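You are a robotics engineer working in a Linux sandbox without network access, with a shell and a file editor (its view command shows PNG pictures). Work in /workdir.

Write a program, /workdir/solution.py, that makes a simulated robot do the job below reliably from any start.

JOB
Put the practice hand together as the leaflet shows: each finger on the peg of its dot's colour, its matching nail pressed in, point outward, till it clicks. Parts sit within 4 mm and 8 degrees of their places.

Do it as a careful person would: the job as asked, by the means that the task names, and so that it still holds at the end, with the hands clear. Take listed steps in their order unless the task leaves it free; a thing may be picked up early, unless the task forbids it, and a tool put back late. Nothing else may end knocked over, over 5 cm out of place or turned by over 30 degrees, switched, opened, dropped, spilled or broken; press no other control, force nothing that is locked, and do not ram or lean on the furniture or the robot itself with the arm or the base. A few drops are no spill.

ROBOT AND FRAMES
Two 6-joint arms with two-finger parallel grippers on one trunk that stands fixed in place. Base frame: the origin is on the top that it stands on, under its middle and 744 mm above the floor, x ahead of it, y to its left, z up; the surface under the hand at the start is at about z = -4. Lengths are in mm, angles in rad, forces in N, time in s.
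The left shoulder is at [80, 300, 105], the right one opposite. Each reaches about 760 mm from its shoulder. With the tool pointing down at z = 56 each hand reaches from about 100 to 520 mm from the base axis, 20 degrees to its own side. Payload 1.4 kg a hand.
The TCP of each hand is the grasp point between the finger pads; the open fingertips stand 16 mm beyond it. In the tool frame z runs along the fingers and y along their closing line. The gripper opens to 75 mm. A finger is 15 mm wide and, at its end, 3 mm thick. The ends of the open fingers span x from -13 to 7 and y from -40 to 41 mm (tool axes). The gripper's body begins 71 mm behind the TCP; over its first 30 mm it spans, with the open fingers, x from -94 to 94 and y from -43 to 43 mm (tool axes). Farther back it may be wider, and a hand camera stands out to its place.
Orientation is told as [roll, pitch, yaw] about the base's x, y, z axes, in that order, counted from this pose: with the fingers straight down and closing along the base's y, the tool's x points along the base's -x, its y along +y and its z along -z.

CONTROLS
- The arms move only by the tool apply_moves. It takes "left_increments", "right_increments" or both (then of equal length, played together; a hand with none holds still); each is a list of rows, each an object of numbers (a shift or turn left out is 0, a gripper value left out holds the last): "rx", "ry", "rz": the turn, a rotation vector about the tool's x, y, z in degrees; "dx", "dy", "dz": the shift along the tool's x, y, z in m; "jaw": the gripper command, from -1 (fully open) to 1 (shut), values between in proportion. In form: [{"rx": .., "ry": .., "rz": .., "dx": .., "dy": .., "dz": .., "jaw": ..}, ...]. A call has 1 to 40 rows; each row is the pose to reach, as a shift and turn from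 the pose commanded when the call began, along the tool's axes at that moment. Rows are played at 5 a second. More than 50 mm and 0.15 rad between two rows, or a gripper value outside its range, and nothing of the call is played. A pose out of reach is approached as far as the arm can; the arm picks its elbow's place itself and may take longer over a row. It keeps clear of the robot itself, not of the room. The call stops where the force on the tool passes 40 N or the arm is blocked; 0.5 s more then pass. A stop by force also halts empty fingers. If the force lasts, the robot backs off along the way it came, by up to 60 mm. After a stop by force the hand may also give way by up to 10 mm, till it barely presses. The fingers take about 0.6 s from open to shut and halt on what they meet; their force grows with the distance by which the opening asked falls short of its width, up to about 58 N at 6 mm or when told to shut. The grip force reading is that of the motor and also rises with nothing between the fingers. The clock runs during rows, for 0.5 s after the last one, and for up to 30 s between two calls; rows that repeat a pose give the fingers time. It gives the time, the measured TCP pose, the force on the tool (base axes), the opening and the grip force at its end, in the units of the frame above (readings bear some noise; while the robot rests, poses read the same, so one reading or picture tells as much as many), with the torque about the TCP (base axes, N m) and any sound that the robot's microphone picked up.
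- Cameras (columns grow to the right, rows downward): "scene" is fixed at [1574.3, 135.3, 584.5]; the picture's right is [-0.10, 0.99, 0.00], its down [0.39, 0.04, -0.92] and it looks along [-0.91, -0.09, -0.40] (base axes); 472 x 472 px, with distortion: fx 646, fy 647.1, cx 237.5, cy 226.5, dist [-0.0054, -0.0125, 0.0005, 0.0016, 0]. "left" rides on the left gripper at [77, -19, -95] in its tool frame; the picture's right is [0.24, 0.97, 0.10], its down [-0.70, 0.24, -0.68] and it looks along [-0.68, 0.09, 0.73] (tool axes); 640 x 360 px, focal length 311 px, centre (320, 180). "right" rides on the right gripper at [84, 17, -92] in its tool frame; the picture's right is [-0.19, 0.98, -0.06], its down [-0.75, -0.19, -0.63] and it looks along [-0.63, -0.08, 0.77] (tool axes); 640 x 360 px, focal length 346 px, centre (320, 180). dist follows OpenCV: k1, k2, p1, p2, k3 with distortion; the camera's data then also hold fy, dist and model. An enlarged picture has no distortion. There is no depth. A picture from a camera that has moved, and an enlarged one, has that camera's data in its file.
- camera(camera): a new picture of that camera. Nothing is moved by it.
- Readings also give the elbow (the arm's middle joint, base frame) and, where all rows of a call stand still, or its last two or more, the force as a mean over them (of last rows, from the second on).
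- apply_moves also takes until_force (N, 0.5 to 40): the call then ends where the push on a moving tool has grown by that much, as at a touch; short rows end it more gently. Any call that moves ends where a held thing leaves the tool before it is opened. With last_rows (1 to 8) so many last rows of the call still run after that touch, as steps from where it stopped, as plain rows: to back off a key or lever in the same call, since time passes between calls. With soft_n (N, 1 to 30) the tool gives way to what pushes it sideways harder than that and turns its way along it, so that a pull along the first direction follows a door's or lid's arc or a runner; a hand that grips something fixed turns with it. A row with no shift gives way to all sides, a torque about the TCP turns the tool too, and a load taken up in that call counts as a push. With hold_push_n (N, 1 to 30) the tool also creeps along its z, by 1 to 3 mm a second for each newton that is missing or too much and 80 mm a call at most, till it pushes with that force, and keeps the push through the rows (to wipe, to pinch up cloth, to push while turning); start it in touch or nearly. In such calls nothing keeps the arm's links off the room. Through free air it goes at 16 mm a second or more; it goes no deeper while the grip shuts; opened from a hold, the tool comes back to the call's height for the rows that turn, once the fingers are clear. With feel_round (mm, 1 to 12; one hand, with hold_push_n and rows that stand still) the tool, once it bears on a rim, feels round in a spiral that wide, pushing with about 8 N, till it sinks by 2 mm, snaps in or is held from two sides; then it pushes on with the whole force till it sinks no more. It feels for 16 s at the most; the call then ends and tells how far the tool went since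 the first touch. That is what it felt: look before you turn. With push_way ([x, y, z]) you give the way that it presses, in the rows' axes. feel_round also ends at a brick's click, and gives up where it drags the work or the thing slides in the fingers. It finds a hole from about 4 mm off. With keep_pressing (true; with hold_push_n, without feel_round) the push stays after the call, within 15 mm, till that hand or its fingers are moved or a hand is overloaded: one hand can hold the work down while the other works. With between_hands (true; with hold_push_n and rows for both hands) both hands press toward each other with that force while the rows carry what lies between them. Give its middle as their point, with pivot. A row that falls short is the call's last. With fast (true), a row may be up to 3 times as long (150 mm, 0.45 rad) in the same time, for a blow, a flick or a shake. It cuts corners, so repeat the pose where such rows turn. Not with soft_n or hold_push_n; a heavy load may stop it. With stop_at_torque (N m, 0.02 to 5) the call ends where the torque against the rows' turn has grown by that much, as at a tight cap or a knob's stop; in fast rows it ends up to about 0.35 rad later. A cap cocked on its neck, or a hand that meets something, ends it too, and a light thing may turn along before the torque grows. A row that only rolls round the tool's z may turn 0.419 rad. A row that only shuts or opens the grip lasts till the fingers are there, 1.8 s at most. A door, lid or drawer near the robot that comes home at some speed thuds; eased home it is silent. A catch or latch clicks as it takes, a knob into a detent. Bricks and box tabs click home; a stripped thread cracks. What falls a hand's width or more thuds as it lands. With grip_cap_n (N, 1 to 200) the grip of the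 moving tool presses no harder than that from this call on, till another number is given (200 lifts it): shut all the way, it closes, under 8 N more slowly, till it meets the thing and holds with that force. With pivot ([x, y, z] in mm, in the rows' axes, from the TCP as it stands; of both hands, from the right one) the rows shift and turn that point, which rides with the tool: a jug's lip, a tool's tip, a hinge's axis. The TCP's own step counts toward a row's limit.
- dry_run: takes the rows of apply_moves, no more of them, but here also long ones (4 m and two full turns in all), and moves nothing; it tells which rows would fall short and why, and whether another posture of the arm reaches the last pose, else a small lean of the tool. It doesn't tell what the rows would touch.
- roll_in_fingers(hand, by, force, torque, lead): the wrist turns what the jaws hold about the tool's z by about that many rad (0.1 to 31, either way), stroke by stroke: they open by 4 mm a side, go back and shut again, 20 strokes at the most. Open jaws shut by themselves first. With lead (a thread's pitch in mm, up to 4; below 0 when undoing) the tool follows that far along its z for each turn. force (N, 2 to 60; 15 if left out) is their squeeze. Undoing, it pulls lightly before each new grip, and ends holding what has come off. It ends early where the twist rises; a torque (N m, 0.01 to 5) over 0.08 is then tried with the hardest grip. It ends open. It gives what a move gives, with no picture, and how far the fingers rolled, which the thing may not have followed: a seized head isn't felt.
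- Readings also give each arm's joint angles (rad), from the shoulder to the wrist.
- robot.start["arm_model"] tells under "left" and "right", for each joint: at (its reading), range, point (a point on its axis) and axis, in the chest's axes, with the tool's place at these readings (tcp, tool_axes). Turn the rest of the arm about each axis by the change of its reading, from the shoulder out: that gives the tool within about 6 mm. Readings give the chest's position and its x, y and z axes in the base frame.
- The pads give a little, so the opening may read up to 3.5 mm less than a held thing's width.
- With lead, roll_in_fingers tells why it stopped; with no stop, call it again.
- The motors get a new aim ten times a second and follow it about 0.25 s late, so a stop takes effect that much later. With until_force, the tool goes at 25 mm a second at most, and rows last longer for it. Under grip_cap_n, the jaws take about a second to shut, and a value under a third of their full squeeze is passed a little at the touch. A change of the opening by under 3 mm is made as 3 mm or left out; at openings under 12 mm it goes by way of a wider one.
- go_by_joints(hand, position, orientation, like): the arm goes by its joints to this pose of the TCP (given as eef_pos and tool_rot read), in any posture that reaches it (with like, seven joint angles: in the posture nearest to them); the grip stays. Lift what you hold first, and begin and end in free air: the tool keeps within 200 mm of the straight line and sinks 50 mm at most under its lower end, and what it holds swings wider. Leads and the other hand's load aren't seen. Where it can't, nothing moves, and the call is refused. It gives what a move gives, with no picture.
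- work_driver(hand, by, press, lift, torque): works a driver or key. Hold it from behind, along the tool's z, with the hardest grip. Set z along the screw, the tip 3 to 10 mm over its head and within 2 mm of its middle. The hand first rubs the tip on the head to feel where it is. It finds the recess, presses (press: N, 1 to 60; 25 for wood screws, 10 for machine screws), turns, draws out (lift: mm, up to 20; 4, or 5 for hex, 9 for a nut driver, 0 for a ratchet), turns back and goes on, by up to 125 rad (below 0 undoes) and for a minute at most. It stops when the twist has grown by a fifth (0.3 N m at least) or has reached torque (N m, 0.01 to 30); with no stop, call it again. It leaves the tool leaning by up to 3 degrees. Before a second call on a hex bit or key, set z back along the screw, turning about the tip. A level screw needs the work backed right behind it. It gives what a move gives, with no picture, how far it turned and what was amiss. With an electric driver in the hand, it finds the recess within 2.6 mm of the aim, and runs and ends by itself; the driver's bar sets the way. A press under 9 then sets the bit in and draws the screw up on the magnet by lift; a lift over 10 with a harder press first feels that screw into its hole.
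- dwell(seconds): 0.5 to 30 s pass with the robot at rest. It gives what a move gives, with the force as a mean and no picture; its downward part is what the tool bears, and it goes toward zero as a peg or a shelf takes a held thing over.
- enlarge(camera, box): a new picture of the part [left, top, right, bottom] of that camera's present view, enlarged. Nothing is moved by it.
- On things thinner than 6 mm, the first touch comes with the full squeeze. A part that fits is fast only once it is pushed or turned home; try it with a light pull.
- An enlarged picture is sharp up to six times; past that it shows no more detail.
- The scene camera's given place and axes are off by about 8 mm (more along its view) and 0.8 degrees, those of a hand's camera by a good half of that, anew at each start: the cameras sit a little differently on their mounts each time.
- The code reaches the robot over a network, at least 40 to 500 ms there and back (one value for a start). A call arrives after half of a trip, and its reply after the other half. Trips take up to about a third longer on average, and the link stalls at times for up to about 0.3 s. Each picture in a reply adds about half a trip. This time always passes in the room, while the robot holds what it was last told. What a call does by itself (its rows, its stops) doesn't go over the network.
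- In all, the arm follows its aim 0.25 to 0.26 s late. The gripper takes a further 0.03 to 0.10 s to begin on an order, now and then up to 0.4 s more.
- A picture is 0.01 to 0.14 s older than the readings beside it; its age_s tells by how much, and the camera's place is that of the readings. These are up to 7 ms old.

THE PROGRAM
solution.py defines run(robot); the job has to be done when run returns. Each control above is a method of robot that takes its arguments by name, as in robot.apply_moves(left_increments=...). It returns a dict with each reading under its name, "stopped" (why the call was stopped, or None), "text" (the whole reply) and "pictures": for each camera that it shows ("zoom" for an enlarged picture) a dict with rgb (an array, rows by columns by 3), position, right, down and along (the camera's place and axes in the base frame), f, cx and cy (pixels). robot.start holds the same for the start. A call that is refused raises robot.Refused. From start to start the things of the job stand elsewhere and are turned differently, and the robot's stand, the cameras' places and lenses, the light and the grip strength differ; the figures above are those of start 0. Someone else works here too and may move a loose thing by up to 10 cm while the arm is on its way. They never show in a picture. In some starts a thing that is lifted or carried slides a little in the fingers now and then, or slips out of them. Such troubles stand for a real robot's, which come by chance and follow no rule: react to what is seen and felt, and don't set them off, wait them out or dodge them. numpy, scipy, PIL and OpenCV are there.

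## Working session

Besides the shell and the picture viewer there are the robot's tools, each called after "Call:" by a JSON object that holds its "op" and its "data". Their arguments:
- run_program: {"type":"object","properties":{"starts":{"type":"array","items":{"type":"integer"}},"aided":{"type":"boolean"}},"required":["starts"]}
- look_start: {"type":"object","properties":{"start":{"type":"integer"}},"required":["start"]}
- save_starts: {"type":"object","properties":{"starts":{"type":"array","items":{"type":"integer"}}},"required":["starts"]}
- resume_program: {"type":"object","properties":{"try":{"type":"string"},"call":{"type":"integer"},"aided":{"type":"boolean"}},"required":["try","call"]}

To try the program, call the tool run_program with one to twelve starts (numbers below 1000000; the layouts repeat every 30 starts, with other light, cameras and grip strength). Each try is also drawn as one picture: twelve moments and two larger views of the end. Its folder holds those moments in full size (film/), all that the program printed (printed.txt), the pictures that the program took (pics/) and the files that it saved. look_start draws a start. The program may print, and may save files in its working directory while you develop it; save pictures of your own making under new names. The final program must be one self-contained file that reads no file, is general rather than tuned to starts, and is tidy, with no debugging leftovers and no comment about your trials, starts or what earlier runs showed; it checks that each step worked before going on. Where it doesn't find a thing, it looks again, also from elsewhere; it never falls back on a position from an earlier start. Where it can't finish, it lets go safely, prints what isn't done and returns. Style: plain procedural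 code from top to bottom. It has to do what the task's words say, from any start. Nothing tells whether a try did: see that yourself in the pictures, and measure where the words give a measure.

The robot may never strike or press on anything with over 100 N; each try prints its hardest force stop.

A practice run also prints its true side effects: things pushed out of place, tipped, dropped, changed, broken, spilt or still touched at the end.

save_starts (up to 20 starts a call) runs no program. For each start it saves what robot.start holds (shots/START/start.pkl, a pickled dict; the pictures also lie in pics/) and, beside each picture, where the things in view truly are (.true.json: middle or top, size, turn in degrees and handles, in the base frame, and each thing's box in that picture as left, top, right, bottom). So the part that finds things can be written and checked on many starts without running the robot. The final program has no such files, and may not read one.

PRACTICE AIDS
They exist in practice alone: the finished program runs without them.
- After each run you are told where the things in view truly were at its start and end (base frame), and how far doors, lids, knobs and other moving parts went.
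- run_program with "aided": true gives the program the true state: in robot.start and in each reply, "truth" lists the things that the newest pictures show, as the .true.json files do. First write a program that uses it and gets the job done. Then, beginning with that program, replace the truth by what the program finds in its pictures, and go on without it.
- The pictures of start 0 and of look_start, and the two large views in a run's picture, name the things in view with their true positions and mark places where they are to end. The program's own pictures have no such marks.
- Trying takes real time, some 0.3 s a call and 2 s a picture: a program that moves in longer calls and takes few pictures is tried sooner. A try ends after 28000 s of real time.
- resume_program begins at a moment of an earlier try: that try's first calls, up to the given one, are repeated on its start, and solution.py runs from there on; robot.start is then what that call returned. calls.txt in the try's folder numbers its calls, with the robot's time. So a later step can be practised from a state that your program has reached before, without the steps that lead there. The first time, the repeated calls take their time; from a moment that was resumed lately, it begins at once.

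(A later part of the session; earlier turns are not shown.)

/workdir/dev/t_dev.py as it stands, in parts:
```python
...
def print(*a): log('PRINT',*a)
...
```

```bash
cd /workdir && cat dev/core/50_room.py dev/core/55_move.py dev/core/60_plan.py
```

```text
# ---------------------------------------------------------------- keeping clear

TALLEST = 285  # till the leaflet is found, the hands stay above this height
GRIPPER = np.array([(x, y, -85, 16) for x in (-80, -55, -30, -5) for y in (-30, 0, 30)]
                   + [(-44, 0, -120, 38), (-44, 0, -165, 42)])  # balls: x, y, z, radius


def jaw_points(opening):
    """Points on both faces of both jaws, closest together at the tips."""
    cuts = jaw_cuts(opening)
    share = np.interp(np.linspace(0, 1, 15) ** 1.7 * 82, JAW_TIP - cuts[0, :, 0, 2], range(len(JAW)))
    low, part = share.astype(int), (share % 1)[:, None, None]
    cuts = cuts[:, low] * (1 - part) + cuts[:, low + 1] * part
    return np.linspace(cuts[:, :, ::2], cuts[:, :, 1::2], 7).reshape(-1, 3)


def corners_of(name):
    return np.vstack([piece['corners'] for piece in SHAPES[name][1]])


def middle_of(name):
    return (corners_of(name).min(0) + corners_of(name).max(0)) / 2


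def held_by(hand):
    return next((name for name in THINGS if THINGS[name]['parent'] == hand), None)


def hand_balls(hand, opening, name=None, local=None):
    """Balls that fill a hand, and a part that has this pose in it, in the tool frame."""
    points = jaw_points(opening)
    if name:
        skin = np.vstack([piece['corners'] for piece in SHAPES[name][0]])
        points = np.vstack([points, moved(local, np.unique(skin, axis=0) * size_of(name))])
    stalk = np.linspace(ARMS[hand]['mount'][:3, 3], (-10, 0, -135), 5)
    return np.vstack([np.c_[points, np.zeros(len(points))], np.c_[stalk, [19] * 5], GRIPPER])


def present_balls(hand):
    name = held_by(hand)
    return hand_balls(hand, ARMS[hand]['opening'], name, local_pose(name) if name else None)


def arm_balls(hand, q, balls, first=2):
    """The balls of a hand and of its arm from a joint outward, in the world."""
    tool, points, _ = true_skeleton(hand, q)
    links = np.linspace(points[first:4], points[first + 1:5], 6)[2:].reshape(-1, 3)
    return np.vstack([np.c_[moved(tool, balls[:, :3]), balls[:, 3]], np.c_[links, [45] * len(links)]])


def surroundings(hand, without=()):
    """What a hand has to keep clear of: the faces of convex pieces, and the other arm's balls."""
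    fixed = [block((42, 42, 0), (42, 42, 75)), block((22, 22, 0), (22, 22, 1000))]
    for arm in ARMS.values():
        foot = arm['foot'] * [1, 1, 0]
        fixed += [block((42, 105, 0), (42, 105, 30)) + foot, block((50, 50, 0), (50, 50, 150)) + foot]
    faces = [solid(corners, 'black')['faces'] for corners in fixed]
    for name in THINGS:
        if name not in without and carriers(name)[-1] not in HANDS:
            T = place_of(name)
            faces += [piece['faces'] @ np.linalg.inv(T) * np.linalg.norm(T[:3, 0]) for piece in SHAPES[name][1]]
    other = other_hand(hand)
    balls = arm_balls(other, ARMS[other]['rest'], np.vstack([GRIPPER, (0, 0, -25, 50), (70, 0, -100, 45)]), 1)
    starts = np.cumsum([0] + [len(piece) for piece in faces[:-1]])
    return dict(faces=np.vstack(faces), starts=starts, balls=balls, floor=BELIEF['floor'])


def gap(room, balls):
    """The least distance from some balls to the surroundings."""
    heights = room['faces'][:, :3] @ balls[:, :3].T + room['faces'][:, 3:]
    apart = cdist(room['balls'][:, :3], balls[:, :3]) - room['balls'][:, 3:] - 25
    gaps = np.vstack([np.maximum.reduceat(heights, room['starts']), apart, balls[:, 2] - room['floor']])
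    return (gaps - balls[:, 3]).min()


def clearance(hand, q, room, balls):
    return gap(room, arm_balls(hand, q, balls))


def beyond_work(balls):
    """How far some balls stand out of the part of the table that the robot and the things take up."""
    taken = [arm['foot'][:2] + (x, y) for arm in ARMS.values() for x in (-40, 400) for y in (-40, 40)]
    taken += [moved(place_of(name), corners_of(name))[:, :2] for name in THINGS]
    sides = ConvexHull(np.vstack(taken)).equations
    return (balls[:, :2] @ sides[:, :2].T + sides[:, 2] + balls[:, 3:]).max()


def between(hand, a, b, length=34.0, angle=0.125):
    """Postures from a to b, so close that the tool goes no more than a length and an angle."""
    tools = [skeleton(ARMS[hand], q)[0] for q in np.linspace(a, b, 9)]
    steps = np.array([untwist(np.linalg.solve(A, B)) for A, B in zip(tools, tools[1:])])
    count = 8 * (np.linalg.norm(steps.reshape(-1, 2, 3), axis=2) / [length, angle]).max()
    return list(np.linspace(a, b, int(count) + 2)[1:])


def route(hand, goal):
    """The corners of a free way through the joints to a posture."""
    arm, room, balls = ARMS[hand], surroundings(hand), present_balls(hand)
    ends = [arm['q'], goal]
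    tools = [true_skeleton(hand, q)[0] for q in ends]
    gaps = [clearance(hand, q, room, balls) for q in ends]
    ways = [[]]
    for lift in (25, 60, 110):
        over = [reach(hand, at(z=lift) @ tool) for tool in tools]
        ways += [way for way in (over[:1], over[1:], over) if all(q is not None for q in way)]
    for lift in (0.2, 0.45, 0.8):
        over = [np.maximum(q - [0, lift, 0, 0, 0, 0], arm['range'][:, 0] + 0.05) for q in ends]
        ways += [over[:1], over[1:], over]
    ways += [[np.r_[q[0], arm['rest'][1:4], q[4:]] for q in ends], [arm['rest']]]
    for spread in np.linspace(0.15, 0.7, 150):
        near = np.linspace(*ends, 5)[[1, 3]] + CHANCE.normal(0, spread, (2, 6))
        ways.append(list(np.clip(near, arm['range'][:, 0] + 0.05, arm['range'][:, 1] - 0.05)))
    for wanted in (20, 8):
        for way in ways:
            corners = [ends[0]] + way + [goal]
            steps = (q for a, b in zip(corners, corners[1:]) for q in between(hand, a, b, 14, 0.1))
            if all(clearance(hand, q, room, balls) >= min(wanted, *(
                    g - 1 + 1.5 * wanted * abs(q - end).max() for g, end in zip(gaps, ends))) for q in steps):
                return corners[1:]
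    raise RuntimeError('no free way for the %s hand' % hand)


def vantage(hand, target, distance):
    """A new posture from which the hand's camera looks down at a place as well as it can."""
    arm, room, balls = ARMS[hand], surroundings(hand), present_balls(hand)
    here, (low, high) = (tool_now(hand) @ arm['mount'])[:3, 3], (arm['range'] + [0.08, -0.08]).T
    best, least = arm['q'], np.inf
    for spread in np.r_[np.zeros(800), np.geomspace(0.5, 0.02, 1500)]:
        q = np.clip(CHANCE.normal(best, spread), low, high) if spread else CHANCE.uniform(low, high)
        camera = skeleton(arm, q)[0] @ arm['mount']
        sight = target - camera[:3, 3]
        cost = (8 * (1 - unit(sight) @ camera[:3, :3] @ [0, -0.14, 0.99]) + 2 * unit(sight)[2]
                + 5 * np.log(np.linalg.norm(sight) / distance) ** 2 + 0.05 * abs(q - arm['q']).max()
                + 0.1 * q[4] ** 2 + (np.linalg.norm(camera[:3, 3] - here) < 0.25 * distance))
        if cost < least:
            body, line = arm_balls(hand, q, balls), np.c_[np.linspace(camera[:3, 3], target, 20), np.zeros(20)]
            cost += not BELIEF['floor'] and gap(room, line[:14]) < 5
            if cost < least and gap(room, body) > 25 and beyond_work(body) < 100:
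                best, least = q, cost
    return best
# ---------------------------------------------------------------- moving

STIFFNESS = np.array([80.0, 80, 80, 10, 10, 10])  # N m per rad of each joint
LAG = np.array([0, 0.004, 0.005, -0.0055, 0, 0])  # rad by which each joint mostly rests short
EMPTY = 2.5  # shut jaws that read less hold nothing


def note(reply):
    for hand, arm in ARMS.items():
        arm.update(q=posture(arm, read_tool(reply, hand), stretch=True), opening=reply[hand + '_grip_width'])
    SOUNDS.extend(re.findall('snap|pop', str(reply.get('heard'))))
    return reply


def take_command(robot, hand):
    """Make the arm's present pose its command, from which the next rows count."""
    arm = ARMS[hand]
    arm.update(command=arm['q'], halted=False)
    tool = skeleton(arm, arm['q'])[0] @ DOWN
    note(robot.go_by_joints(hand=hand, position=tool[:3, 3].tolist(),
                            orientation=Rotation.from_matrix(tool[:3, :3]).as_euler('xyz').tolist()))


def play(robot, hand, postures, opening=None, **options):
    """Command one posture after the other, and the jaws' opening. Gives the last reply."""
    arm = ARMS[hand]
    for first in range(0, len(postures), 24):
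        back, rows = np.linalg.inv(skeleton(arm, arm['command'])[0]), []
        for q in postures[first:first + 24]:
            d = untwist(back @ skeleton(arm, q)[0])
            rows.append(dict(zip(('dx', 'dy', 'dz', 'rx', 'ry', 'rz'), np.r_[d[:3] / 1000, np.degrees(d[3:])].tolist())))
            if opening is not None:
                rows[-1]['jaw'] = float(1 - 2 * opening / 75)
        reply = note(robot.apply_moves(**{hand + '_increments': rows}, **options))
        arm['command'] = q
        if reply['stopped'] or 'out of reach' in reply['text']:
            arm.update(command=arm['q'], halted=True)
            raise RuntimeError('the %s arm stopped: %s' % (hand, reply['stopped'] or 'out of reach'))
    return reply


def travel(robot, hand, goal):
    """Go to a posture by a free way, with the other arm at rest."""
    other = other_hand(hand)
    if goal is not ARMS[hand]['rest'] and abs(ARMS[other]['q'] - ARMS[other]['rest']).max() > 0.1:
        travel(robot, other, ARMS[other]['rest'])
    postures = [ARMS[hand]['command']]
    for corner in route(hand, goal):
        postures += between(hand, postures[-1], corner) + [corner]
    play(robot, hand, postures[1:])


def set_jaws(robot, hand, opening, **options):
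    return play(robot, hand, [ARMS[hand]['command']] * 2, opening, **options)


def wake(robot):
    """Read the arms' geometry and raise them, each in its own upright plane."""
    begin_belief()
    for hand, outward in zip(HANDS, (0.2, -0.2)):
        rest = np.array([outward, -0.25, 0.95, 1.55, 0, 0])
        ARMS[hand] = dict(describe_arm(robot.start, hand), rest=rest, lag=LAG)
    note(robot.start)
    for hand, arm in ARMS.items():
        take_command(robot, hand)
        for opening in (45, 18):
            measure(take_view(robot, hand), ['jaws'], 8)
            set_jaws(robot, hand, opening)
        view = take_view(robot, hand)
        enlarge_on(robot, view, [tool_now(hand)[:3, 3]], 30)
        measure(view, ['jaws'], 4)
        high = np.r_[arm['q'][0], arm['rest'][1:]]
        play(robot, hand, between(hand, arm['command'], high) + between(hand, high, arm['rest']))
# ---------------------------------------------------------------- choosing grips

HOVER = 40  # mm above a part or its seat, from where a hand looks and goes straight down


def width_of(name):
    colour, sort = name.split()
    return 2 * size_of(name) * (FINGER[colour][1] if sort == 'finger' else NAIL[colour])


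def seat_pose(name):
    parent, local = seat_of(name)
    return rigid(place_of(parent) @ local)


def grips(name):
    """Ways to hold a part across its width: the tool's poses on the part."""
    colour, sort = name.split()
    size, tips = size_of(name), jaw_cuts(width_of(name) + 8)[:, 0].reshape(-1, 3) - (0, 0, JAW_TIP)
    if sort == 'finger':
        places = [(-14, 10.5), (-22, 10), (3, 10.5), (28 - FINGER[colour][0], 7)]
        sides, lowest = np.arange(-3, 4) * 0.18, 3.0
    else:
        places, sides, lowest = [(-2.5, 7.3)], [0], 6.1 * size
    for (y, z), way, pitch, side in itertools.product(places, (-1, 1), np.arange(-5, 6) * 0.14, sides):
        tool = at(0, y * size, z * size) @ turn(1, side) @ turn(0, pitch) @ at(yaw=way * np.pi / 2) @ DOWN
        depth = min((moved(tool, tips)[:, 2].min() - lowest) / -tool[2, 2], 6)
        if depth > 0.5 or sort == 'nail':
            yield tool @ at(z=depth - JAW_TIP)


def grip_cost(name, grip):
    """How badly a grip serves to press a part home: it should be upright and near the socket."""
    off = (moved(grip, (0, 0, 11))[1] + 15) / 10 * name.endswith('finger')
    return 4 * np.arcsin(grip[1, 2]) ** 2 + 4 * abs(np.arctan2(grip[0, 2], -grip[2, 2])) + min(off ** 2, 3)


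def trouble(hand, tool, room, balls, spare):
    """How awkward it is to come straight down to a pose: 0 if not at all, inf if it cannot be done."""
    q, high = reach(hand, tool, 0.06), reach(hand, at(z=HOVER) @ tool, 0.06)
    if q is None or high is None:
        return np.inf
    free = min(clearance(hand, q, room, balls), clearance(hand, high, room, balls) - 3) - spare
    slack = abs(q[:, None] - ARMS[hand]['range']).min()
    return np.inf if free < -2 else max(-free, 0) + 4 * max(0.2 - slack, 0)


def free_spots(name, hands):
    """Poses for a part on the bare table between the things, the handiest first."""
    room = dict(surroundings(hands[0], [name]), floor=-np.inf)
    taken = [arm['foot'][:2] for arm in ARMS.values()] + BELIEF['table']
    sides = ConvexHull(taken).equations
    spots = CHANCE.uniform(np.min(taken, axis=0), np.max(taken, axis=0), (1500, 2))
    spots = spots[(spots @ sides[:, :2].T + sides[:, 2]).max(1) < -40]
    cost = sum(abs(np.linalg.norm(spots - ARMS[hand]['foot'][:2], axis=1) - 340) ** 2 / 100 for hand in hands)
    cost += 0.1 * np.linalg.norm(spots - place_of(name)[:2, 3], axis=1)
    lie, corners = lies(name, None)[0], corners_of(name)
    for x, y in spots[np.argsort(cost)]:
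        T = at(x, y, 0, CHANCE.uniform(-np.pi, np.pi)) @ lie
        if gap(room, np.c_[moved(T, corners), np.zeros(len(corners))]) > 35:
            yield T


def plan(name):
    """The hand and grip for a part, and the spot where it has to be set down on its way, if any."""
    here, seat, parent = rigid(place_of(name)), seat_pose(name), THINGS[name]['parent']
    rooms = {hand: surroundings(hand, [name] + ['holder'] * (parent == 'holder')) for hand in HANDS}
    wide, narrow = ({hand: hand_balls(hand, width_of(name) + more) for hand in HANDS} for more in (8, 2))
    holds = [(hand, grip) for hand in HANDS for grip in grips(name)]

    def seating(hand, grip):
        cost = grip_cost(name, grip)
        return cost + trouble(hand, seat @ grip, rooms[hand], narrow[hand], 0.5) if cost < 2.6 else np.inf

    def ranked(options):
        return sorted((option for option in options if option[0] < np.inf), key=lambda option: option[0])

    seats = ranked((seating(*hold), *hold) for hold in holds)
    if parent in HANDS:
        picks = [(-0.7, parent, np.linalg.inv(local_pose(name)))]
    else:
        picks = ranked((trouble(hand, here @ grip, rooms[hand], wide[hand], 2.5), hand, grip) for hand, grip in holds)
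    if not (picks and seats):
        raise RuntimeError('no hand can reach the %s%s' % (name, "'s seat" if picks else ''))
    direct = ranked((cost + seating(*hold), *hold) for cost, *hold in picks)
    if direct and direct[0][0] < seats[0][0] + (1 if name.endswith('finger') else 2):
        return *direct[0][1:], None
    picks = ranked((cost + grip_cost(name, grip), hand, grip) for cost, hand, grip in picks)
    pairs = sorted(itertools.product(picks[:4], seats[:3]), key=lambda pair: pair[0][0] + pair[1][0])
    for pair in pairs + [[pick] for pick in picks[:4]]:
        for spot in itertools.islice(free_spots(name, [hand for _, hand, _ in pair]), 150):
            if all(trouble(hand, spot @ grip, rooms[hand], wide[hand], 0.5) < 0.2 for _, hand, grip in pair):
                return *pair[0][1:], spot
    raise RuntimeError('there is no room to set the %s down' % name)
```

```bash
cd /workdir && cat dev/core/70_look.py dev/core/80_work.py dev/core/90_run.py
```

```text
# ---------------------------------------------------------------- looking

LOOKOUTS = [(340, 0), (320, 280), (580, 80), (130, 80), (520, 330), (200, 420), (720, 150)]  # x, y to its side


def close_view(robot, hand, places):
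    """A view from where the hand is, sharpest around some places."""
    view = take_view(robot, hand)
    enlarge_on(robot, view, places, 12)
    return view


def outline_of(name):
    return moved(place_of(name), corners_of(name))


def look_around(robot, hand, target, distance, names):
    """Look at a place from a new side. Gives the names of the things that were seen."""
    travel(robot, hand, vantage(hand, np.array(target, float), distance))
    view, seen = overview(robot, hand), []
    for name in names:
        if name in THINGS and doubt_of(view, name) < 12 and measure(view, [name]) or find(view, name):
            seen.append(name)
    MISSING.difference_update(seen)
    return seen


def survey(robot):
    """Find the things from high above, then let each arm take its bearings on the board."""
    wanted, sightings = NAMES[:-len(COLOURS)], dict.fromkeys(HANDS, 0)
    for round_ in range(8):
        for hand, side in zip(HANDS, (1, -1)):
            for k in (2 * round_, 2 * round_ + 1):
                if sightings[hand] < 4 or not all(name in THINGS for name in wanted):
                    x, y = LOOKOUTS[k % len(LOOKOUTS)]
                    sightings[hand] += len(look_around(robot, hand, (x, side * y, 0), 520, wanted))
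    if 'board' not in THINGS:
        raise RuntimeError('the board is nowhere to be seen')
    BELIEF['floor'] = 0
    for hand, distance in itertools.product(HANDS[::-1], (340, 260)):
        look_around(robot, hand, place_of('board')[:3, 3], distance, wanted)
    BELIEF['table'] = [corner[:2] for name in THINGS for corner in outline_of(name)]


def find_again(robot, name):
    """Look for a missing thing: first around where it was believed, then all over the table."""
    bases = ['board', 'holder']
    last = next(place_of(other)[:3, 3] for other in (name, 'holder', 'board') if other in THINGS)
    hands = sorted(HANDS, key=lambda hand: np.linalg.norm(ARMS[hand]['foot'] - last))
    tries = [(hands[0], last, 260), (hands[0], last, 340), (hands[1], last, 340)]
    tries += [(hand, (x, y * side, 0), 450) for hand, side in zip(HANDS, (1, -1)) for x, y in LOOKOUTS[:5]]
    for hand, target, distance in tries:
        if name in look_around(robot, hand, target, distance, bases + [part for part in PARTS if part in MISSING]):
            return
    raise RuntimeError('the %s is nowhere to be seen' % name)
# ---------------------------------------------------------------- picking and fitting

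IN_JAWS = [.1, .2, .2, .005, .005, .005]  # how far a held part creeps between two looks


def aim(hand, tool):
    q = reach(hand, tool, 0.015)
    if q is None:
        raise RuntimeError('a place is out of the %s arm\'s reach' % hand)
    return q


def lower(robot, hand, goal, heights, within=np.inf):
    """Come down over a pose in steps, each making up for what the joints lagged in the last.

    The last step is repeated till the jaws' tips are within so many mm in x, y and z.
    """
    arm = ARMS[hand]
    for height in heights + heights[-1:] * 5:
        tool = at(z=height) @ goal
        play(robot, hand, between(hand, arm['command'], aim(hand, tool) + arm['lag'], 10))
        arm['lag'] = np.clip(0.4 * arm['lag'] + 0.6 * (arm['command'] - arm['q']), -0.03, 0.03)
        if height == heights[-1] and np.linalg.norm(moved(tool_now(hand) - tool, (0, 0, JAW_TIP)) / within) < 1:
            break


def press(robot, hand, goal, place, force):
    """Push straight down at a place, with the tool at a pose. Gives how far above that it stays."""
    arm, q = ARMS[hand], aim(hand, goal)
    lean = force * weight_torque(*true_skeleton(hand, q)[1:], place) / STIFFNESS
    steps = between(hand, arm['command'], q + arm['lag'] + lean, 3 + force / 4)
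    play(robot, hand, steps + steps[-1:])
    return (moved(tool_now(hand) @ np.linalg.inv(goal), place) - place)[2]


def rise(robot, hand):
    arm = ARMS[hand]
    over = [reach(hand, at(z=height) @ tool_now(hand), 0.01) for height in np.linspace(8, HOVER, 5)]
    steps = [q + arm['lag'] for q in itertools.takewhile(lambda q: q is not None, over)]
    if steps:
        play(robot, hand, between(hand, arm['command'], steps[0], 12) + steps[1:])


def miss(name):
    MISSING.add(name)
    raise RuntimeError('the %s is not where it was' % name)


def check_hold(robot, hand, name):
    """Measure how a part sits in the jaws, in which it may have slid."""
    view, before = close_view(robot, hand, outline_of(name)), outline_of(name)
    loosen(name, IN_JAWS)
    if not measure(view, [name]) or abs(outline_of(name) - before).max() > 1.5:
        loosen(name, [.3, 4, 4, .15, .05, .03])
        if not measure(view, [name]):
            raise RuntimeError('the %s does not show in the jaws' % name)


def pick(robot, hand, name, grip):
    set_jaws(robot, hand, width_of(name) + 8)
    travel(robot, hand, aim(hand, at(z=HOVER) @ rigid(place_of(name)) @ grip))
    for heights, within in (((24, 18), np.inf), ((9, 4, 0), (1.4, 1.4, 0.6) if 'nail' in name else 1.8)):
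        loosen(name, [1.5, 1.5, 0, 0, 0, 0.03])
        if not measure(close_view(robot, hand, outline_of(name)), [name]):
            miss(name)
        lower(robot, hand, rigid(place_of(name)) @ grip, heights, within)
    set_jaws(robot, hand, 0)
    if ARMS[hand]['opening'] < EMPTY:
        miss(name)
    put(name, hand, np.linalg.solve(tool_now(hand), rigid(place_of(name))), [1, 1, 1, .05, .1, .05])
    rise(robot, hand)
    measure(close_view(robot, hand, outline_of(name)), [name])


def set_down(robot, hand, name, spot):
    travel(robot, hand, aim(hand, at(z=HOVER) @ spot @ np.linalg.inv(local_pose(name))))
    check_hold(robot, hand, name)
    goal = spot @ np.linalg.inv(local_pose(name))
    lower(robot, hand, goal, (16, 7, 2))
    press(robot, hand, goal, goal[:3, 3], 1)
    set_jaws(robot, hand, width_of(name) + 8)
    put(name, None, spot, [2, 2, .3, .02, .02, .05])
    rise(robot, hand)
    if not measure(close_view(robot, hand, outline_of(name)), [name]):
        miss(name)


def look_at_board(robot, hand, name):
    """Measure a part together with the board and all on it, which may have been nudged."""
    for other in {name, *riders('board')}:
        play_in_seat = [.2, .2, .1, .002, .02, .01] if 'finger' in other else [.1, .1, .1, .005, .005, .005]
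        loosen(other, {None: [1, 1, 0, 0, 0, .01], hand: IN_JAWS}.get(THINGS[other]['parent'], play_in_seat))
    view = close_view(robot, hand, np.vstack([outline_of(name), seat_pose(name)[:3, 3]]))
    seen = measure(view, dict.fromkeys([name] + riders('board')))
    if seat_of(name)[0] not in seen:
        MISSING.add('board')
        miss(seat_of(name)[0])
    return seen


def line_up(robot, hand, name):
    """The tool's pose that seats the held part, as a new look tells it."""
    look_at_board(robot, hand, name)
    return seat_pose(name) @ np.linalg.inv(local_pose(name))


def clicks():
    return SOUNDS.count('snap') - SOUNDS.count('pop')


def press_in(robot, hand, name, goal):
    """Press harder and harder till a finger is down or a nail clicks, and ease off. Did it go down?"""
    nail, before, seat = name.endswith('nail'), clicks(), seat_pose(name)[:3, 3]
    for force in (0, 4, 11, 18, 24, 29):
        height = press(robot, hand, goal, seat, force)
        if force == 4 and height > 7:
            return False
        if clicks() > before if nail else force > 4 and height < 0.5:
            break
    return press(robot, hand, goal, seat, 3 if nail else 1) < 3 or clicks() > before


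def insert(robot, hand, name):
    nail, before = name.endswith('nail'), clicks()
    rim = size_of(name) * (TAB_LENGTH if nail else PEG_HEIGHT)
    travel(robot, hand, aim(hand, at(z=HOVER) @ seat_pose(name) @ np.linalg.inv(local_pose(name))))
    for tries in range(5):
        check_hold(robot, hand, name)
        lower(robot, hand, line_up(robot, hand, name), (rim + 16, rim + 10))
        goal = at(*CHANCE.normal(0, 0.3 * tries, 2)) @ line_up(robot, hand, name)
        lower(robot, hand, goal, (rim + 6, rim + 3, rim + 1), (0.6, 0.6, 3))
        if press_in(robot, hand, name, goal):
            break
        rise(robot, hand)
    else:
        raise RuntimeError('the %s does not go into its seat' % name)
    set_jaws(robot, hand, width_of(name) + (7 if nail else 3))
    put(name, *seat_of(name), [.7, .7, 1, .02, .03, .03])
    rise(robot, hand)
    set_jaws(robot, hand, 50)
    if name not in look_at_board(robot, hand, name):
        miss(name)
    if clicks() > before or not nail:
        DONE.add(name)


def push_home(robot, hand, name, grip):
    """Press from above on a nail that stands in its slot but has not clicked."""
    def goal():
        return seat_pose(name) @ at(*(0, -1, NAIL_TOP * size_of(name)) - moved(grip, (0, 0, JAW_TIP))) @ grip

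    before = clicks()
    travel(robot, hand, aim(hand, at(z=25) @ goal()))
    if name not in look_at_board(robot, hand, name):
        miss(name)
    set_jaws(robot, hand, 3)
    lower(robot, hand, goal(), (14, 7, 3), (0.8, 0.8, 3))
    press_in(robot, hand, name, goal())
    rise(robot, hand)
    set_jaws(robot, hand, 50)
    if clicks() > before:
        DONE.add(name)
# ---------------------------------------------------------------- the job

def recover(robot):
    """After a step went wrong: lift the hands clear, and note what has slipped out of them."""
    for hand, arm in ARMS.items():
        name = held_by(hand)
        if name and arm['opening'] < EMPTY:
            put(name, None, at(*place_of(name)[:2, 3]), [60, 60, .2, .002, .002, .3])
            MISSING.add(name)
        if arm['halted']:
            rise(robot, hand)
            take_command(robot, hand)


def advance(robot, name):
    """Take the next step that brings a part nearer to its seat."""
    recover(robot)
    for needed in ('board', seat_of(name)[0], name):
        if needed in MISSING:
            find_again(robot, needed)
    hand, grip, spot = plan(name)
    if THINGS[name]['parent'] in PARTS:
        push_home(robot, hand, name, grip)
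    elif held_by(hand) != name:
        pick(robot, hand, name, grip)
    elif spot is None:
        insert(robot, hand, name)
    else:
        set_down(robot, hand, name, spot)


def run(robot):
    wake(robot)
    survey(robot)
    for name in PARTS:
        for _ in range(12):
            if name not in DONE:
                try:
                    advance(robot, name)
                except (RuntimeError, robot.Refused) as setback:
                    print(setback)
                    if 'nowhere' in str(setback): break
        if name not in DONE: break
    for hand, arm in ARMS.items():
        travel(robot, hand, arm['rest'])
    print('not done:', [name for name in PARTS if name not in DONE])
```

```bash
cd /workdir; ls dev; cat dev/t_dev.py dev/t_rec.py
```

```text
C10.pkl
C7.pkl
K10.pkl
P.pkl
calls.py
core
edge.py
fake.py
gt.py
k.py
kin.py
leaf.pkl
mk.py
mont.py
off.py
ortho.py
palm.npy
pl.py
plot.py
pr.py
shapes.py
smoke.py
sub.py
sum.sh
t.py
t_dev.py
t_drop.py
t_ins.py
t_rec.py
t_survey.py
t_top.py
tp.py
tp.sh
tr.py
viz.py
x0.py
x1.py
x2.py
_lower,_press,_run,_plan,_insert,_print=lower,press,run,plan,insert,print
def print(*a): log('PRINT',*a)
def err(hand,goal,h=0):
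    T=tool_now(hand); return (moved(T,(0,0,14))-moved(goal,(0,0,14))-[0,0,h]).round(1),d6(np.linalg.inv(goal)@T)[3:].round(1)
def lower(robot,hand,goal,heights,*w):
    n=_REC['n']; _lower(robot,hand,goal,heights,*w); a=ARMS[hand]; h=heights[-1]; log('  lower %.1f'%h,'+%d'%(_REC['n']-n-len(heights)),*err(hand,goal,h),'lag',((a['command']-a['q'])*1000).round())
def press(robot,hand,goal,place,force):
    z=_press(robot,hand,goal,place,force); r=_REC['calls'][-1][3]; n=held_by(hand)
    log('  press',force,'%.1f'%z,*err(hand,goal),'F',r.get(hand+'_wrist_force'),r[hand+'_grip_width'],r.get('heard') or '','rel',d6(np.linalg.inv(seat_pose(n))@rigid(place_of(n))).round(1) if n else ''); return z
def plan(name):
    _REC['snaps'].append(dict(n=_REC['n'],kind='plan',args=name,state=pickle.dumps((ARMS,THINGS,BELIEF))))
    t=time.time(); hand,grip,spot=r=_plan(name)
    log('PLAN',name,THINGS[name]['parent'],hand,'grip',moved(grip,(0,0,JAW_TIP)).round(1),grip[:3,2].round(2),'rt'[int(grip[1,0]<0)],'direct' if spot is None else d6(spot).round(),'%.0fs'%(time.time()-t)); return r
def insert(robot,hand,name):
    _insert(robot,hand,name); log('SEATED',name,d6(np.linalg.inv(seat_of(name)[1])@local_pose(name)).round(1),SOUNDS)
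def run(robot):
    t=time.time()
    try: _run(_Rec(robot))
    except Exception: log('CRASH',traceback.format_exc()); _print('CRASH')
    log('END %.0f s'%(time.time()-t)); _print([n for n in PARTS if n not in DONE],_REC['n'],'calls %.0f s'%(time.time()-t)); _save()
import pickle, time, traceback
_REC=dict(n=0,truth={},calls=[],snaps=[],clock=0)
_LOG=open('log.txt','w')
np.set_printoptions(precision=2,suppress=True,linewidth=220)
import builtins
def log(*a): builtins.print('%4d %6.1f'%(_REC['n'],_REC['clock']),*a,file=_LOG,flush=True)
class _Rec:
    def __init__(s,r):
        s.r=r; s.start=r.start; s.Refused=r.Refused
        for t in r.start.get('truth',[]): _REC['truth'][t['name']]=dict(t,n=0)
    def __getattr__(s,k):
        def call(**kw):
            if _REC['n']>_REC.get('limit',1000): raise KeyError('dev limit')
            _REC['n']+=1; r=getattr(s.r,k)(**kw); _REC['clock']=r.get('clock',_REC['clock'])
            for t in r.get('truth') or []: _REC['truth'][t['name']]=dict(t,n=_REC['n'])
            for c,p in r.get('pictures',{}).items(): p['file']='%03d_%s.png'%(_REC['n'],c)
            _REC['calls'].append((_REC['n'],k,kw,{a:b for a,b in r.items() if a!='pictures'}))
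            extra=[l for l in r['text'].split('\n') if k in('apply_moves','dwell','go_by_joints') and l.strip() and not l.startswith(('left','right','clock','chest','head'))]
            if extra or r['stopped']: log('TEXT',extra,r['stopped'])
            return r
        return call
_develop,_sharpen,_measure,_find,_fit,_play=develop,sharpen,measure,find,fit,play
def develop(p): return dict(_develop(p),file=p.get('file'))
def _strip(ps): return [{k:v for k,v in p.items() if k!='rgb'} for p in ps]
def sharpen(v): v['tiles']=_strip(v['pictures']); return _sharpen(v)
def _snap(kind,v,args):
    _REC['snaps'].append(dict(n=_REC['n'],kind=kind,args=args,truth=dict(_REC['truth']),state=pickle.dumps((ARMS,THINGS,BELIEF)),
        view=dict(hand=v['hand'],q=v['q'],jaws=v['jaws'],pictures=v.get('tiles') or _strip(v['pictures']),big='tiles' in v)))
def d6(T): return untwist(T)*[1,1,1,57.3,57.3,57.3]
def fit(*a,**k):
    r=_fit(*a,**k); _REC['sh']={**_REC.get('sh',{}),**r[2]}; return r
def _sh(): return ' '.join('%s:%d'%(n[:2]+n.split()[-1][0],100*s) for n,s in _REC['sh'].items())
def measure(v,names,*a,**k):
    _snap('measure',v,(list(names),a,k)); _REC['sh']={}; n=list(names)[0]; C=camera_pose(v); P=local_pose(n) if n in THINGS else None
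    r=_measure(v,names,*a,**k)
    if 'tiles' not in v or _REC['sh']: log('  measure',v['hand'][0],_sh(),'' if n in r else 'NOT '+n,'cam',d6(np.linalg.inv(C)@camera_pose(v))[:3].round(1),'' if P is None else d6(np.linalg.inv(P)@local_pose(n)).round(1))
    return r
def find(v,name,*a,**k):
    _snap('find',v,name); _REC['sh']={}; r=_find(v,name,*a,**k)
    if r or _REC['sh']: log('  find',v['hand'][0],name,r,_sh(),(THINGS[name]['parent'],d6(rigid(place_of(name))).round()) if r else '')
    return r
def play(robot,hand,postures,*a,**k):
    try: return _play(robot,hand,postures,*a,**k)
    finally:
        if _REC['calls']: _REC['calls'][-1][3].update(hand=hand,cmd=postures[-1],q=ARMS[hand]['q'],tool=tool_now(hand))
def _save():
    pickle.dump({k:_REC[k] for k in('calls','snaps')},open('trace.pkl','wb'))
```

```bash
cd /workdir && cat dev/smoke.py dev/fake.py dev/tp.py dev/tp.sh dev/gt.py dev/sum.sh dev/calls.py dev/tr.py; nproc; free -g | head -2
```

```text
# whole run on a fake robot: perfect joints, vision stubbed (after really running it once per kind)
import mk,gt,time,sys,os,numpy as np
from fake import Fake
os.chdir('/tmp')
for st in map(int,sys.argv[1:]):
    os.makedirs(f'/tmp/smoke/{st}',exist_ok=True); os.chdir(f'/tmp/smoke/{st}')
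    S=mk.load(['t_rec.py','t_dev.py']); F=Fake(S,st); t=time.time()
    def wake(robot):
        gt.setup(S,st)
        for h,a in S.ARMS.items(): a.update(lag=S.LAG*0,halted=False); F.T[h]=S.skeleton(a,a['q'])[0]; F.w[h]=18
        S.MISSING.difference_update(S.THINGS)
    S.wake=wake; S.survey=lambda r:None
    S._measure=lambda v,names,*a,**k:list(names)
    S._find=lambda v,n,*a,**k:n in S.THINGS
    S.overview=lambda r,h:S.take_view(r,h)
    S._snap=lambda *a:None
    sj=S.set_jaws
    S.set_jaws=lambda r,h,o,**k:sj(r,h,o or 13,**k)
    pr=S._press
    def press(r,h,g,p,f):
        z=pr(r,h,g,p,f)
        if f==18: S.SOUNDS.append('snap')
        if f<=3: pr(r,h,g,p,0)
        return 0
    S._press=press
    S._print=lambda *a:None
    S.run(F)
    L=open('log.txt').read().split('\n'); pl=[l.split() for l in L if 'PLAN' in l]
    o={}
    for w in pl:
        if w[5] not in S.HANDS: o[w[3][0]+w[4][0]]=o.get(w[3][0]+w[4][0],'')+w[6][0].upper()
    print(st,' '.join('%-3s'%v for v in o.values()),F.calls,F.rows,'%.0fs'%(time.time()-t),[l[18:] for l in dict.fromkeys(l[:0]+' '*12+l[12:] for l in L if 'PRINT' in l and '[]' not in l)],flush=True)
    if any('CRASH' in l for l in L): print('\n'.join(L[-14:]))
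import pickle,numpy as np
class Fake:
    class Refused(Exception): pass
    def __init__(s,S,st):
        s.S=S; s.start=pickle.load(open(f'/workdir/shots/{st}/start.pkl','rb')); s.T={h:S.read_tool(s.start,h) for h in S.HANDS}; s.w={h:75 for h in S.HANDS}; s.rows=0; s.calls=0
    def reply(s):
        r=dict(stopped=None,text='',pictures=dict(s.start['pictures'],zoom=s.start['pictures']['left'])); s.calls+=1
        for h,T in s.T.items():
            r[h+'_eef_pos']=T[:3,3]; r[h+'_tool_rot']=s.S.Rotation.from_matrix((T@s.S.DOWN)[:3,:3]).as_euler('xyz'); r[h+'_grip_width']=s.w[h]
        return r
    def go_by_joints(s,**k): return s.reply()
    camera=enlarge=dwell=go_by_joints
    def apply_moves(s,**k):
        for h in s.T:
            T0=s.T[h]
            for r in k.get(h+'_increments',[]):
                T=T0@s.S.twist([r['dx']*1e3,r['dy']*1e3,r['dz']*1e3,*np.radians([r['rx'],r['ry'],r['rz']])]); d=s.S.untwist(np.linalg.inv(s.T[h])@T)
                assert np.linalg.norm(d[:3])<50 and np.linalg.norm(d[3:])<.15,d
                s.T[h]=T; s.rows+=1
                if 'jaw' in r: s.w[h]=(1-r['jaw'])*37.5
        return s.reply()
import mk,gt,time,sys,numpy as np
S=mk.load()
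for st in map(int,sys.argv[1:]):
    gt.setup(S,st); o='%2d '%st; t=time.time()
    for n in S.PARTS:
        w=''
        try:
            for k in range(4):
                if n not in S.THINGS: w='?'; break
                h,g,spot=S.plan(n); w+=h[0].upper()+'%d'%round(np.degrees(np.arccos(-g[2,2])))+('s' if abs(g[2,1])>.05 else '')
                if spot is None: w+='rt'[int(g[1,0]<0)]; break
                S.put(n,None,spot,[0]*6)
        except RuntimeError as e: w+='!'+str(e)[-4:]
        S.put(n,*S.seat_of(n),[0]*6); o+='%-10s'%w
    print(o,'%.0fs'%(time.time()-t),flush=True)
export OMP_NUM_THREADS=1; (python3 dev/tp.py $(seq 0 14) > /tmp/a.txt 2>&1 &  python3 dev/tp.py $(seq 15 29) > /tmp/b.txt 2>&1; wait); cat /tmp/a.txt /tmp/b.txt
import numpy as np, pickle
from plot import truth
import off
def names(S): return {'board':'practice hand board','holder':'nail holder','leaflet':'leaflet',**{c+' finger':off.FN[c] for c in S.COLOURS},**{c+' nail':c+' false nail' for c in S.COLOURS}}
STAND = {'teal': (-23.42, -69.93), 'blue': (23.42, 38.12), 'yellow': (-23.42, 74.14),'purple': (23.42, -33.95), 'red': (-23.42, 2.1)}
def setup(S,st):
    s=pickle.load(open(f'/workdir/shots/{st}/start.pkl','rb')); S.begin_belief(); T=truth(st); sc=off.scale_of(T)
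    if st==12: T['leaflet']=dict(centre=[578,-234,139],yaw=-91,size=[440,200,270],foot_top_z=[0,270])
    for h,o in zip(S.HANDS,(.2,-.2)):
        r=np.array([o,-.25,.95,1.55,0,0]); S.ARMS[h]=dict(S.describe_arm(s,h),rest=r,q=r,command=r,opening=18)
    S.BELIEF['x'][S.BELIEF['slot']['size']]=sc-1,(max(T['leaflet']['size'])/420-1 if 'leaflet' in T else 0); S.BELIEF['floor']=0
    for n,tn in names(S).items():
        if tn in T and 'nail' not in n:
            P=off.tpose(T[tn]); P[2,3]=0
            if 'finger' in n: P=P@S.at(0,(S.FINGER[n.split()[0]][0]/2-12)*sc)
            S.put(n,None,P,[0]*6)
    for c in S.COLOURS: S.put(c+' nail','holder',S.at(*STAND[c],13.3),[0]*6)
    S.BELIEF['table']=[p for n in S.THINGS for p in S.moved(S.place_of(n),S.corners_of(n))[:,:2]]
for d in "$@"; do echo "== $d"; grep -E "PLAN|PRINT|SEATED|TEXT|CRASH|NOT" runs/$d/log.txt | grep -v -E "PLAN.*(left left|right right)|heard: snap'" | sed -E "s/ +/ /g; s/grip \[[^]]*\]//; s/\[('snap',? ?)*\]$//" | grep -v -E "PLAN|SEATED" | sed -E "s, cam .*,," | cut -c1-${W:-130} | head -${N:-22}; done
import sys,pickle,numpy as np
np.set_printoptions(precision=1,suppress=True,linewidth=200)
t=pickle.load(open(f'/workdir/runs/{sys.argv[1]}/trace.pkl','rb'))
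for n,k,kw,r in t['calls']:
    if int(sys.argv[2])<=n<=int(sys.argv[3]) and k not in('enlarge',):
        h=r.get('hand'); tr=[(x['name'].replace('practice ','').replace('false ',''),[int(v) for v in x['centre']],int(x.get('yaw',0)),x.get('tilt')) for x in r.get('truth') or [] if any(a in x['name'] for a in sys.argv[4:])]
        print(n,k[:3],*([h[0],r['tool'][:3,3],'w',r[h+'_grip_width'],'F',r[h+'_wrist_force']] if h else []),*tr)
import mk,pickle,cv2,glob,numpy as np,viz
from mont import mont
np.set_printoptions(precision=2,suppress=True,linewidth=200)
S=mk.load()
def trace(d): 
    t=pickle.load(open(f'/workdir/runs/{d}/trace.pkl','rb')); t['dir']=d
    fs=sorted((f for f in glob.glob(f'/workdir/runs/{d}/pics/*.png') if '/000_' not in f),key=lambda f:int(f.split('/')[-1].split('_')[0]))
    t['files']=dict(zip([c[0] for c in t['calls'] if c[1] in('camera','enlarge')],fs)); return t
def restore(t,sn):
    for D,v in zip((S.ARMS,S.THINGS,S.BELIEF),pickle.loads(sn['state'])): D.clear(); D.update(v)
    v=dict(sn['view']); v['pictures']=[dict(p,rgb=cv2.imread(t['files'][int(p['file'].split('_')[0])])[...,::-1].copy()) for p in v['pictures']]
    if v['big']: v['kinds']=S.kinds_seen(S.sharpen(v))
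    return v
def snap(t,n,k=0): return [s for s in t['snaps'] if s['n']==n and s['kind']!='plan'][k]
if __name__=='__main__':
    import sys; t=trace(sys.argv[1]); ims=[]
    for n in map(int,sys.argv[3:]):
        sn=snap(t,n); v=restore(t,sn)
        if v['big']: ims.append(cv2.resize(viz.overlay(S,v,list(S.THINGS)),(640,360),interpolation=cv2.INTER_AREA)); continue
        names,a,k=sn['args']; print(n,S.measure(v,names,*a,**k)); ims+=[viz.overlay(S,v,names,j) for j in range(len(v['pictures']))]
    mont(ims,'/workdir/pics/m.png',2 if len(ims)<5 else 4,float(sys.argv[2]))
2
               total        used        free      shared  buff/cache   available
Mem:               3           0           3           0           0           3
```

```bash
cd /workdir && ls; cat dev/mk.py dev/sub.py dev/viz.py dev/mont.py; df -h /workdir | tail -1; du -sh runs
```

```text
dev
pics
runs
shots
solution.py
start0
import sys, glob
def source(tail=()):
    parts=[open(f).read().strip('\n') for f in sorted(glob.glob('/workdir/dev/core/*.py'))+['/workdir/dev/'+t for t in tail]]
    return '\n\n\n'.join(parts)+'\n'
def load(tail=()):
    import types
    open('/tmp/sol.py','w').write(source(tail))
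    m=types.ModuleType('sol'); exec(compile(source(tail),'/tmp/sol.py','exec'),m.__dict__); return m
if __name__=='__main__':
    open('/workdir/solution.py','w').write(source(sys.argv[1:]))
def sub(f,a,b):
    import glob
    f=glob.glob('/workdir/dev/core/%s*'%f)[0] if f[0].isdigit() else f
    s=open(f).read(); assert s.count(a)==1,(f,a,s.count(a)); open(f,'w').write(s.replace(a,b))
import cv2,numpy as np
def overlay(S,view,names,k=0,x=None,span=4):
    p=view['pictures'][k]; im=p['rgb'][...,::-1].copy()
    bodies=list(names)+[o for o in ['jaws',*S.THINGS] if o not in names]
    scene=[(view['jaws'] if n=='jaws' else S.SHAPES[n][0],S.in_camera(view,n,x)) for n in bodies]
    rows=S.outline(p,scene,len(names))
    if len(rows):
        o,c=S.edges(cv2.GaussianBlur(p['rgb'].astype('f4'),(0,0),.8),rows,span)
        for r,a,b in zip(rows,o,c):
            col=(0,0,255) if b==0 else (0,255,0) if abs(a)<1.5 else (255,255,0)
            u=r[3:5]; v=u+a*r[5:7]*(b>0)
            cv2.line(im,tuple(int(round(t)) for t in u),tuple(int(round(t)) for t in v),col,1)
    return im
import sys, cv2, numpy as np
def mont(files,out,cols=3,scale=1.0):
    ims=[]
    for f in files:
        im=cv2.imread(f) if isinstance(f,str) else f.copy()
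        if scale!=1: im=cv2.resize(im,None,fx=scale,fy=scale,interpolation=cv2.INTER_AREA if scale<1 else cv2.INTER_CUBIC)
        if isinstance(f,str): cv2.putText(im,f.split('/')[-1][:-4],(3,12),0,0.4,(0,255,255),1)
        ims.append(im)
    h=max(i.shape[0] for i in ims); w=max(i.shape[1] for i in ims)
    cols=min(cols,len(ims))
    rows=(len(ims)+cols-1)//cols
    M=np.zeros((rows*h,cols*w,3),np.uint8)
    for k,i in enumerate(ims): M[k//cols*h:k//cols*h+i.shape[0],k%cols*w:k%cols*w+i.shape[1]]=i
    cv2.imwrite(out,M)
if __name__=='__main__':
    mont(sys.argv[3:],'/workdir/pics/m.png',int(sys.argv[1]),float(sys.argv[2]))
/dev/vda        252G  6.3G   75G   8% /
4.8G	runs
```

View /workdir/start0/pics/000_scene.png

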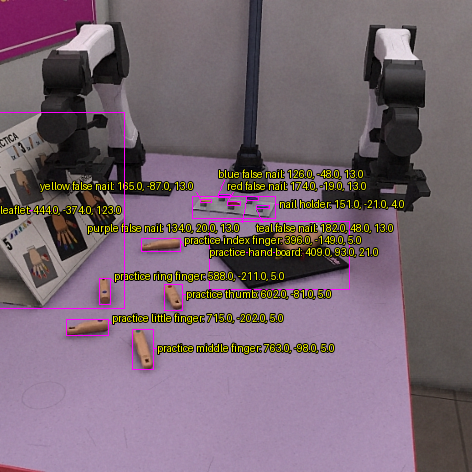

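```bash
cd /workdir && grep -n -E "PLAN|PRINT" runs/019_start7/log.txt | tail -22 | cut -c1-190; python3 - <<'E'
import json,glob
for f in sorted(glob.glob('/workdir/shots/7/pics/*scene*.true.json')):
    print(open(f).read()[:1500])
E
```

```text
57: 161  174.9 PLAN teal finger None left grip [  0.  -14.7   5. ] [ 0.  0. -1.] r direct 3s
63: 177  200.2 PLAN teal finger left left grip [ -0.1 -14.3   4.7] [ 0.  0. -1.] r direct 2s
75: 198  225.0 PLAN blue finger None left grip [  0.  -14.7   5. ] [ 0.  0. -1.] r direct 3s
81: 213  241.9 PLAN blue finger left left grip [ -0.2 -13.9   4.1] [-0.01 -0.01 -1.  ] r direct 1s
93: 234  267.1 PLAN yellow finger None left grip [  0.  -14.7   5. ] [ 0.  0. -1.] r direct 3s
99: 249  283.1 PLAN yellow finger left left grip [ -0.1 -14.4   5. ] [-0.  0. -1.] r direct 1s
111: 270  307.2 PLAN purple finger None left grip [  0.  -14.7   5. ] [ 0.  0. -1.] r direct 3s
117: 285  323.8 PLAN purple finger left left grip [ -0.1 -15.4   5.2] [-0.01  0.   -1.  ] r direct 1s
129: 307  350.3 PLAN red finger None left grip [  0.  -14.7   5. ] [ 0.  0. -1.] t direct 2s
135: 322  366.6 PLAN red finger left left grip [ -0.  -15.3   4. ] [-0. -0. -1.] t direct 2s
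154: 355  405.1 PLAN teal nail holder right grip [ 0.  -2.6  6.4] [ 0.  0. -1.] t [119.  13.   1.  12.  12.  91.] 0s
160: 374  430.1 PLAN teal nail right right grip [ 0.1 -2.2  6.4] [-0.02 -0.01 -1.  ] t [128.   4.   1.  15.  -0.  -1.] 0s
165: 385  444.6 PLAN teal nail None left grip [ 0.  -2.7  7.2] [ 0.   -0.14 -0.99] r direct 0s
171: 401  466.2 PLAN teal nail left left grip [-0.2 -2.3  6.4] [ 0.01 -0.14 -0.99] r direct 0s
186: 424  496.7 PLAN blue nail holder right grip [ 0.  -2.6  7.8] [ 0.   -0.28 -0.96] t direct 0s
192: 445  520.8 PLAN blue nail right right grip [ 0.1 -3.9  6.7] [-0.01 -0.27 -0.96] t direct 0s
206: 468  554.0 PLAN yellow nail holder right grip [ 0.  -2.6  6.4] [ 0.  0. -1.] t [126.  91.   1.  14.   7.  56.] 1s
212: 484  574.4 PLAN yellow nail right right grip [ 0.1 -2.5  6.9] [ 0. -0. -1.] t [120.  87.   1.  15.   2.  16.] 0s
217: 495  589.3 PLAN yellow nail None left grip [ 0.  -2.6  6.4] [ 0.  0. -1.] r direct 0s
222: 514  615.0 PRINT the yellow nail is not where it was
263: 662  741.9 PRINT the yellow nail is nowhere to be seen
264: 664  752.0 PRINT not done: ['yellow nail', 'purple nail', 'red nail']
{"time_s": 0.0, "things": [{"name": "practice hand board", "centre": [311.0, 23.0, 19.0], "size": [217.0, 242.0, 55.0], "yaw": 85.0, "tilt": 0, "foot_top_z": [-8.0, 46.0], "box": [210, 191, 287, 263]}, {"name": "practice thumb", "centre": [255.0, 230.0, 2.0], "size": [22.0, 66.0, 21.0], "yaw": -135.0, "tilt": 0, "foot_top_z": [-8.0, 12.0], "box": [181, 217, 200, 231]}, {"name": "practice index finger", "centre": [476.0, 243.0, 2.0], "size": [19.0, 85.0, 21.0], "yaw": 61.0, "tilt": 0, "foot_top_z": [-8.0, 12.0], "box": [195, 172, 213, 186]}, {"name": "practice middle finger", "centre": [316.0, 364.0, 2.0], "size": [19.0, 98.0, 21.0], "yaw": 128.0, "tilt":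 0, "foot_top_z": [-8.0, 12.0], "box": [155, 194, 167, 215]}, {"name": "practice ring finger", "centre": [357.0, 240.0, 2.0], "size": [19.0, 90.0, 21.0], "yaw": 19.0, "tilt": 0, "foot_top_z": [-8.0, 12.0], "box": [183, 199, 208, 205]}, {"name": "practice little finger", "centre": [455.0, 154.0, 2.0], "size": [17.0, 70.0, 21.0], "yaw": 65.0, "tilt": 0, "foot_top_z": [-8.0, 12.0], "box": [217, 180, 231, 193]}, {"name": "red false nail", "centre": [356.0, -184.0, 10.0], "size": [18.0, 31.0, 10.0], "yaw": -117.0, "tilt": 0, "foot_top_z": [5.0, 15.0], "box": [309, 218, 316, 225]}, {"name": "yellow false nail", "centre": [424.0, -219.0, 10.0], "size": [16.0, 31.0, 10.0], "yaw": -117.0, "tilt": 0, "foot_top_z": [5.0, 15.0], "box": [319, 205, 325, 211]}, {"name": "teal false nail", "centre": [289.0, -150.0, 10.0], "size": [16.0, 31.0,
```

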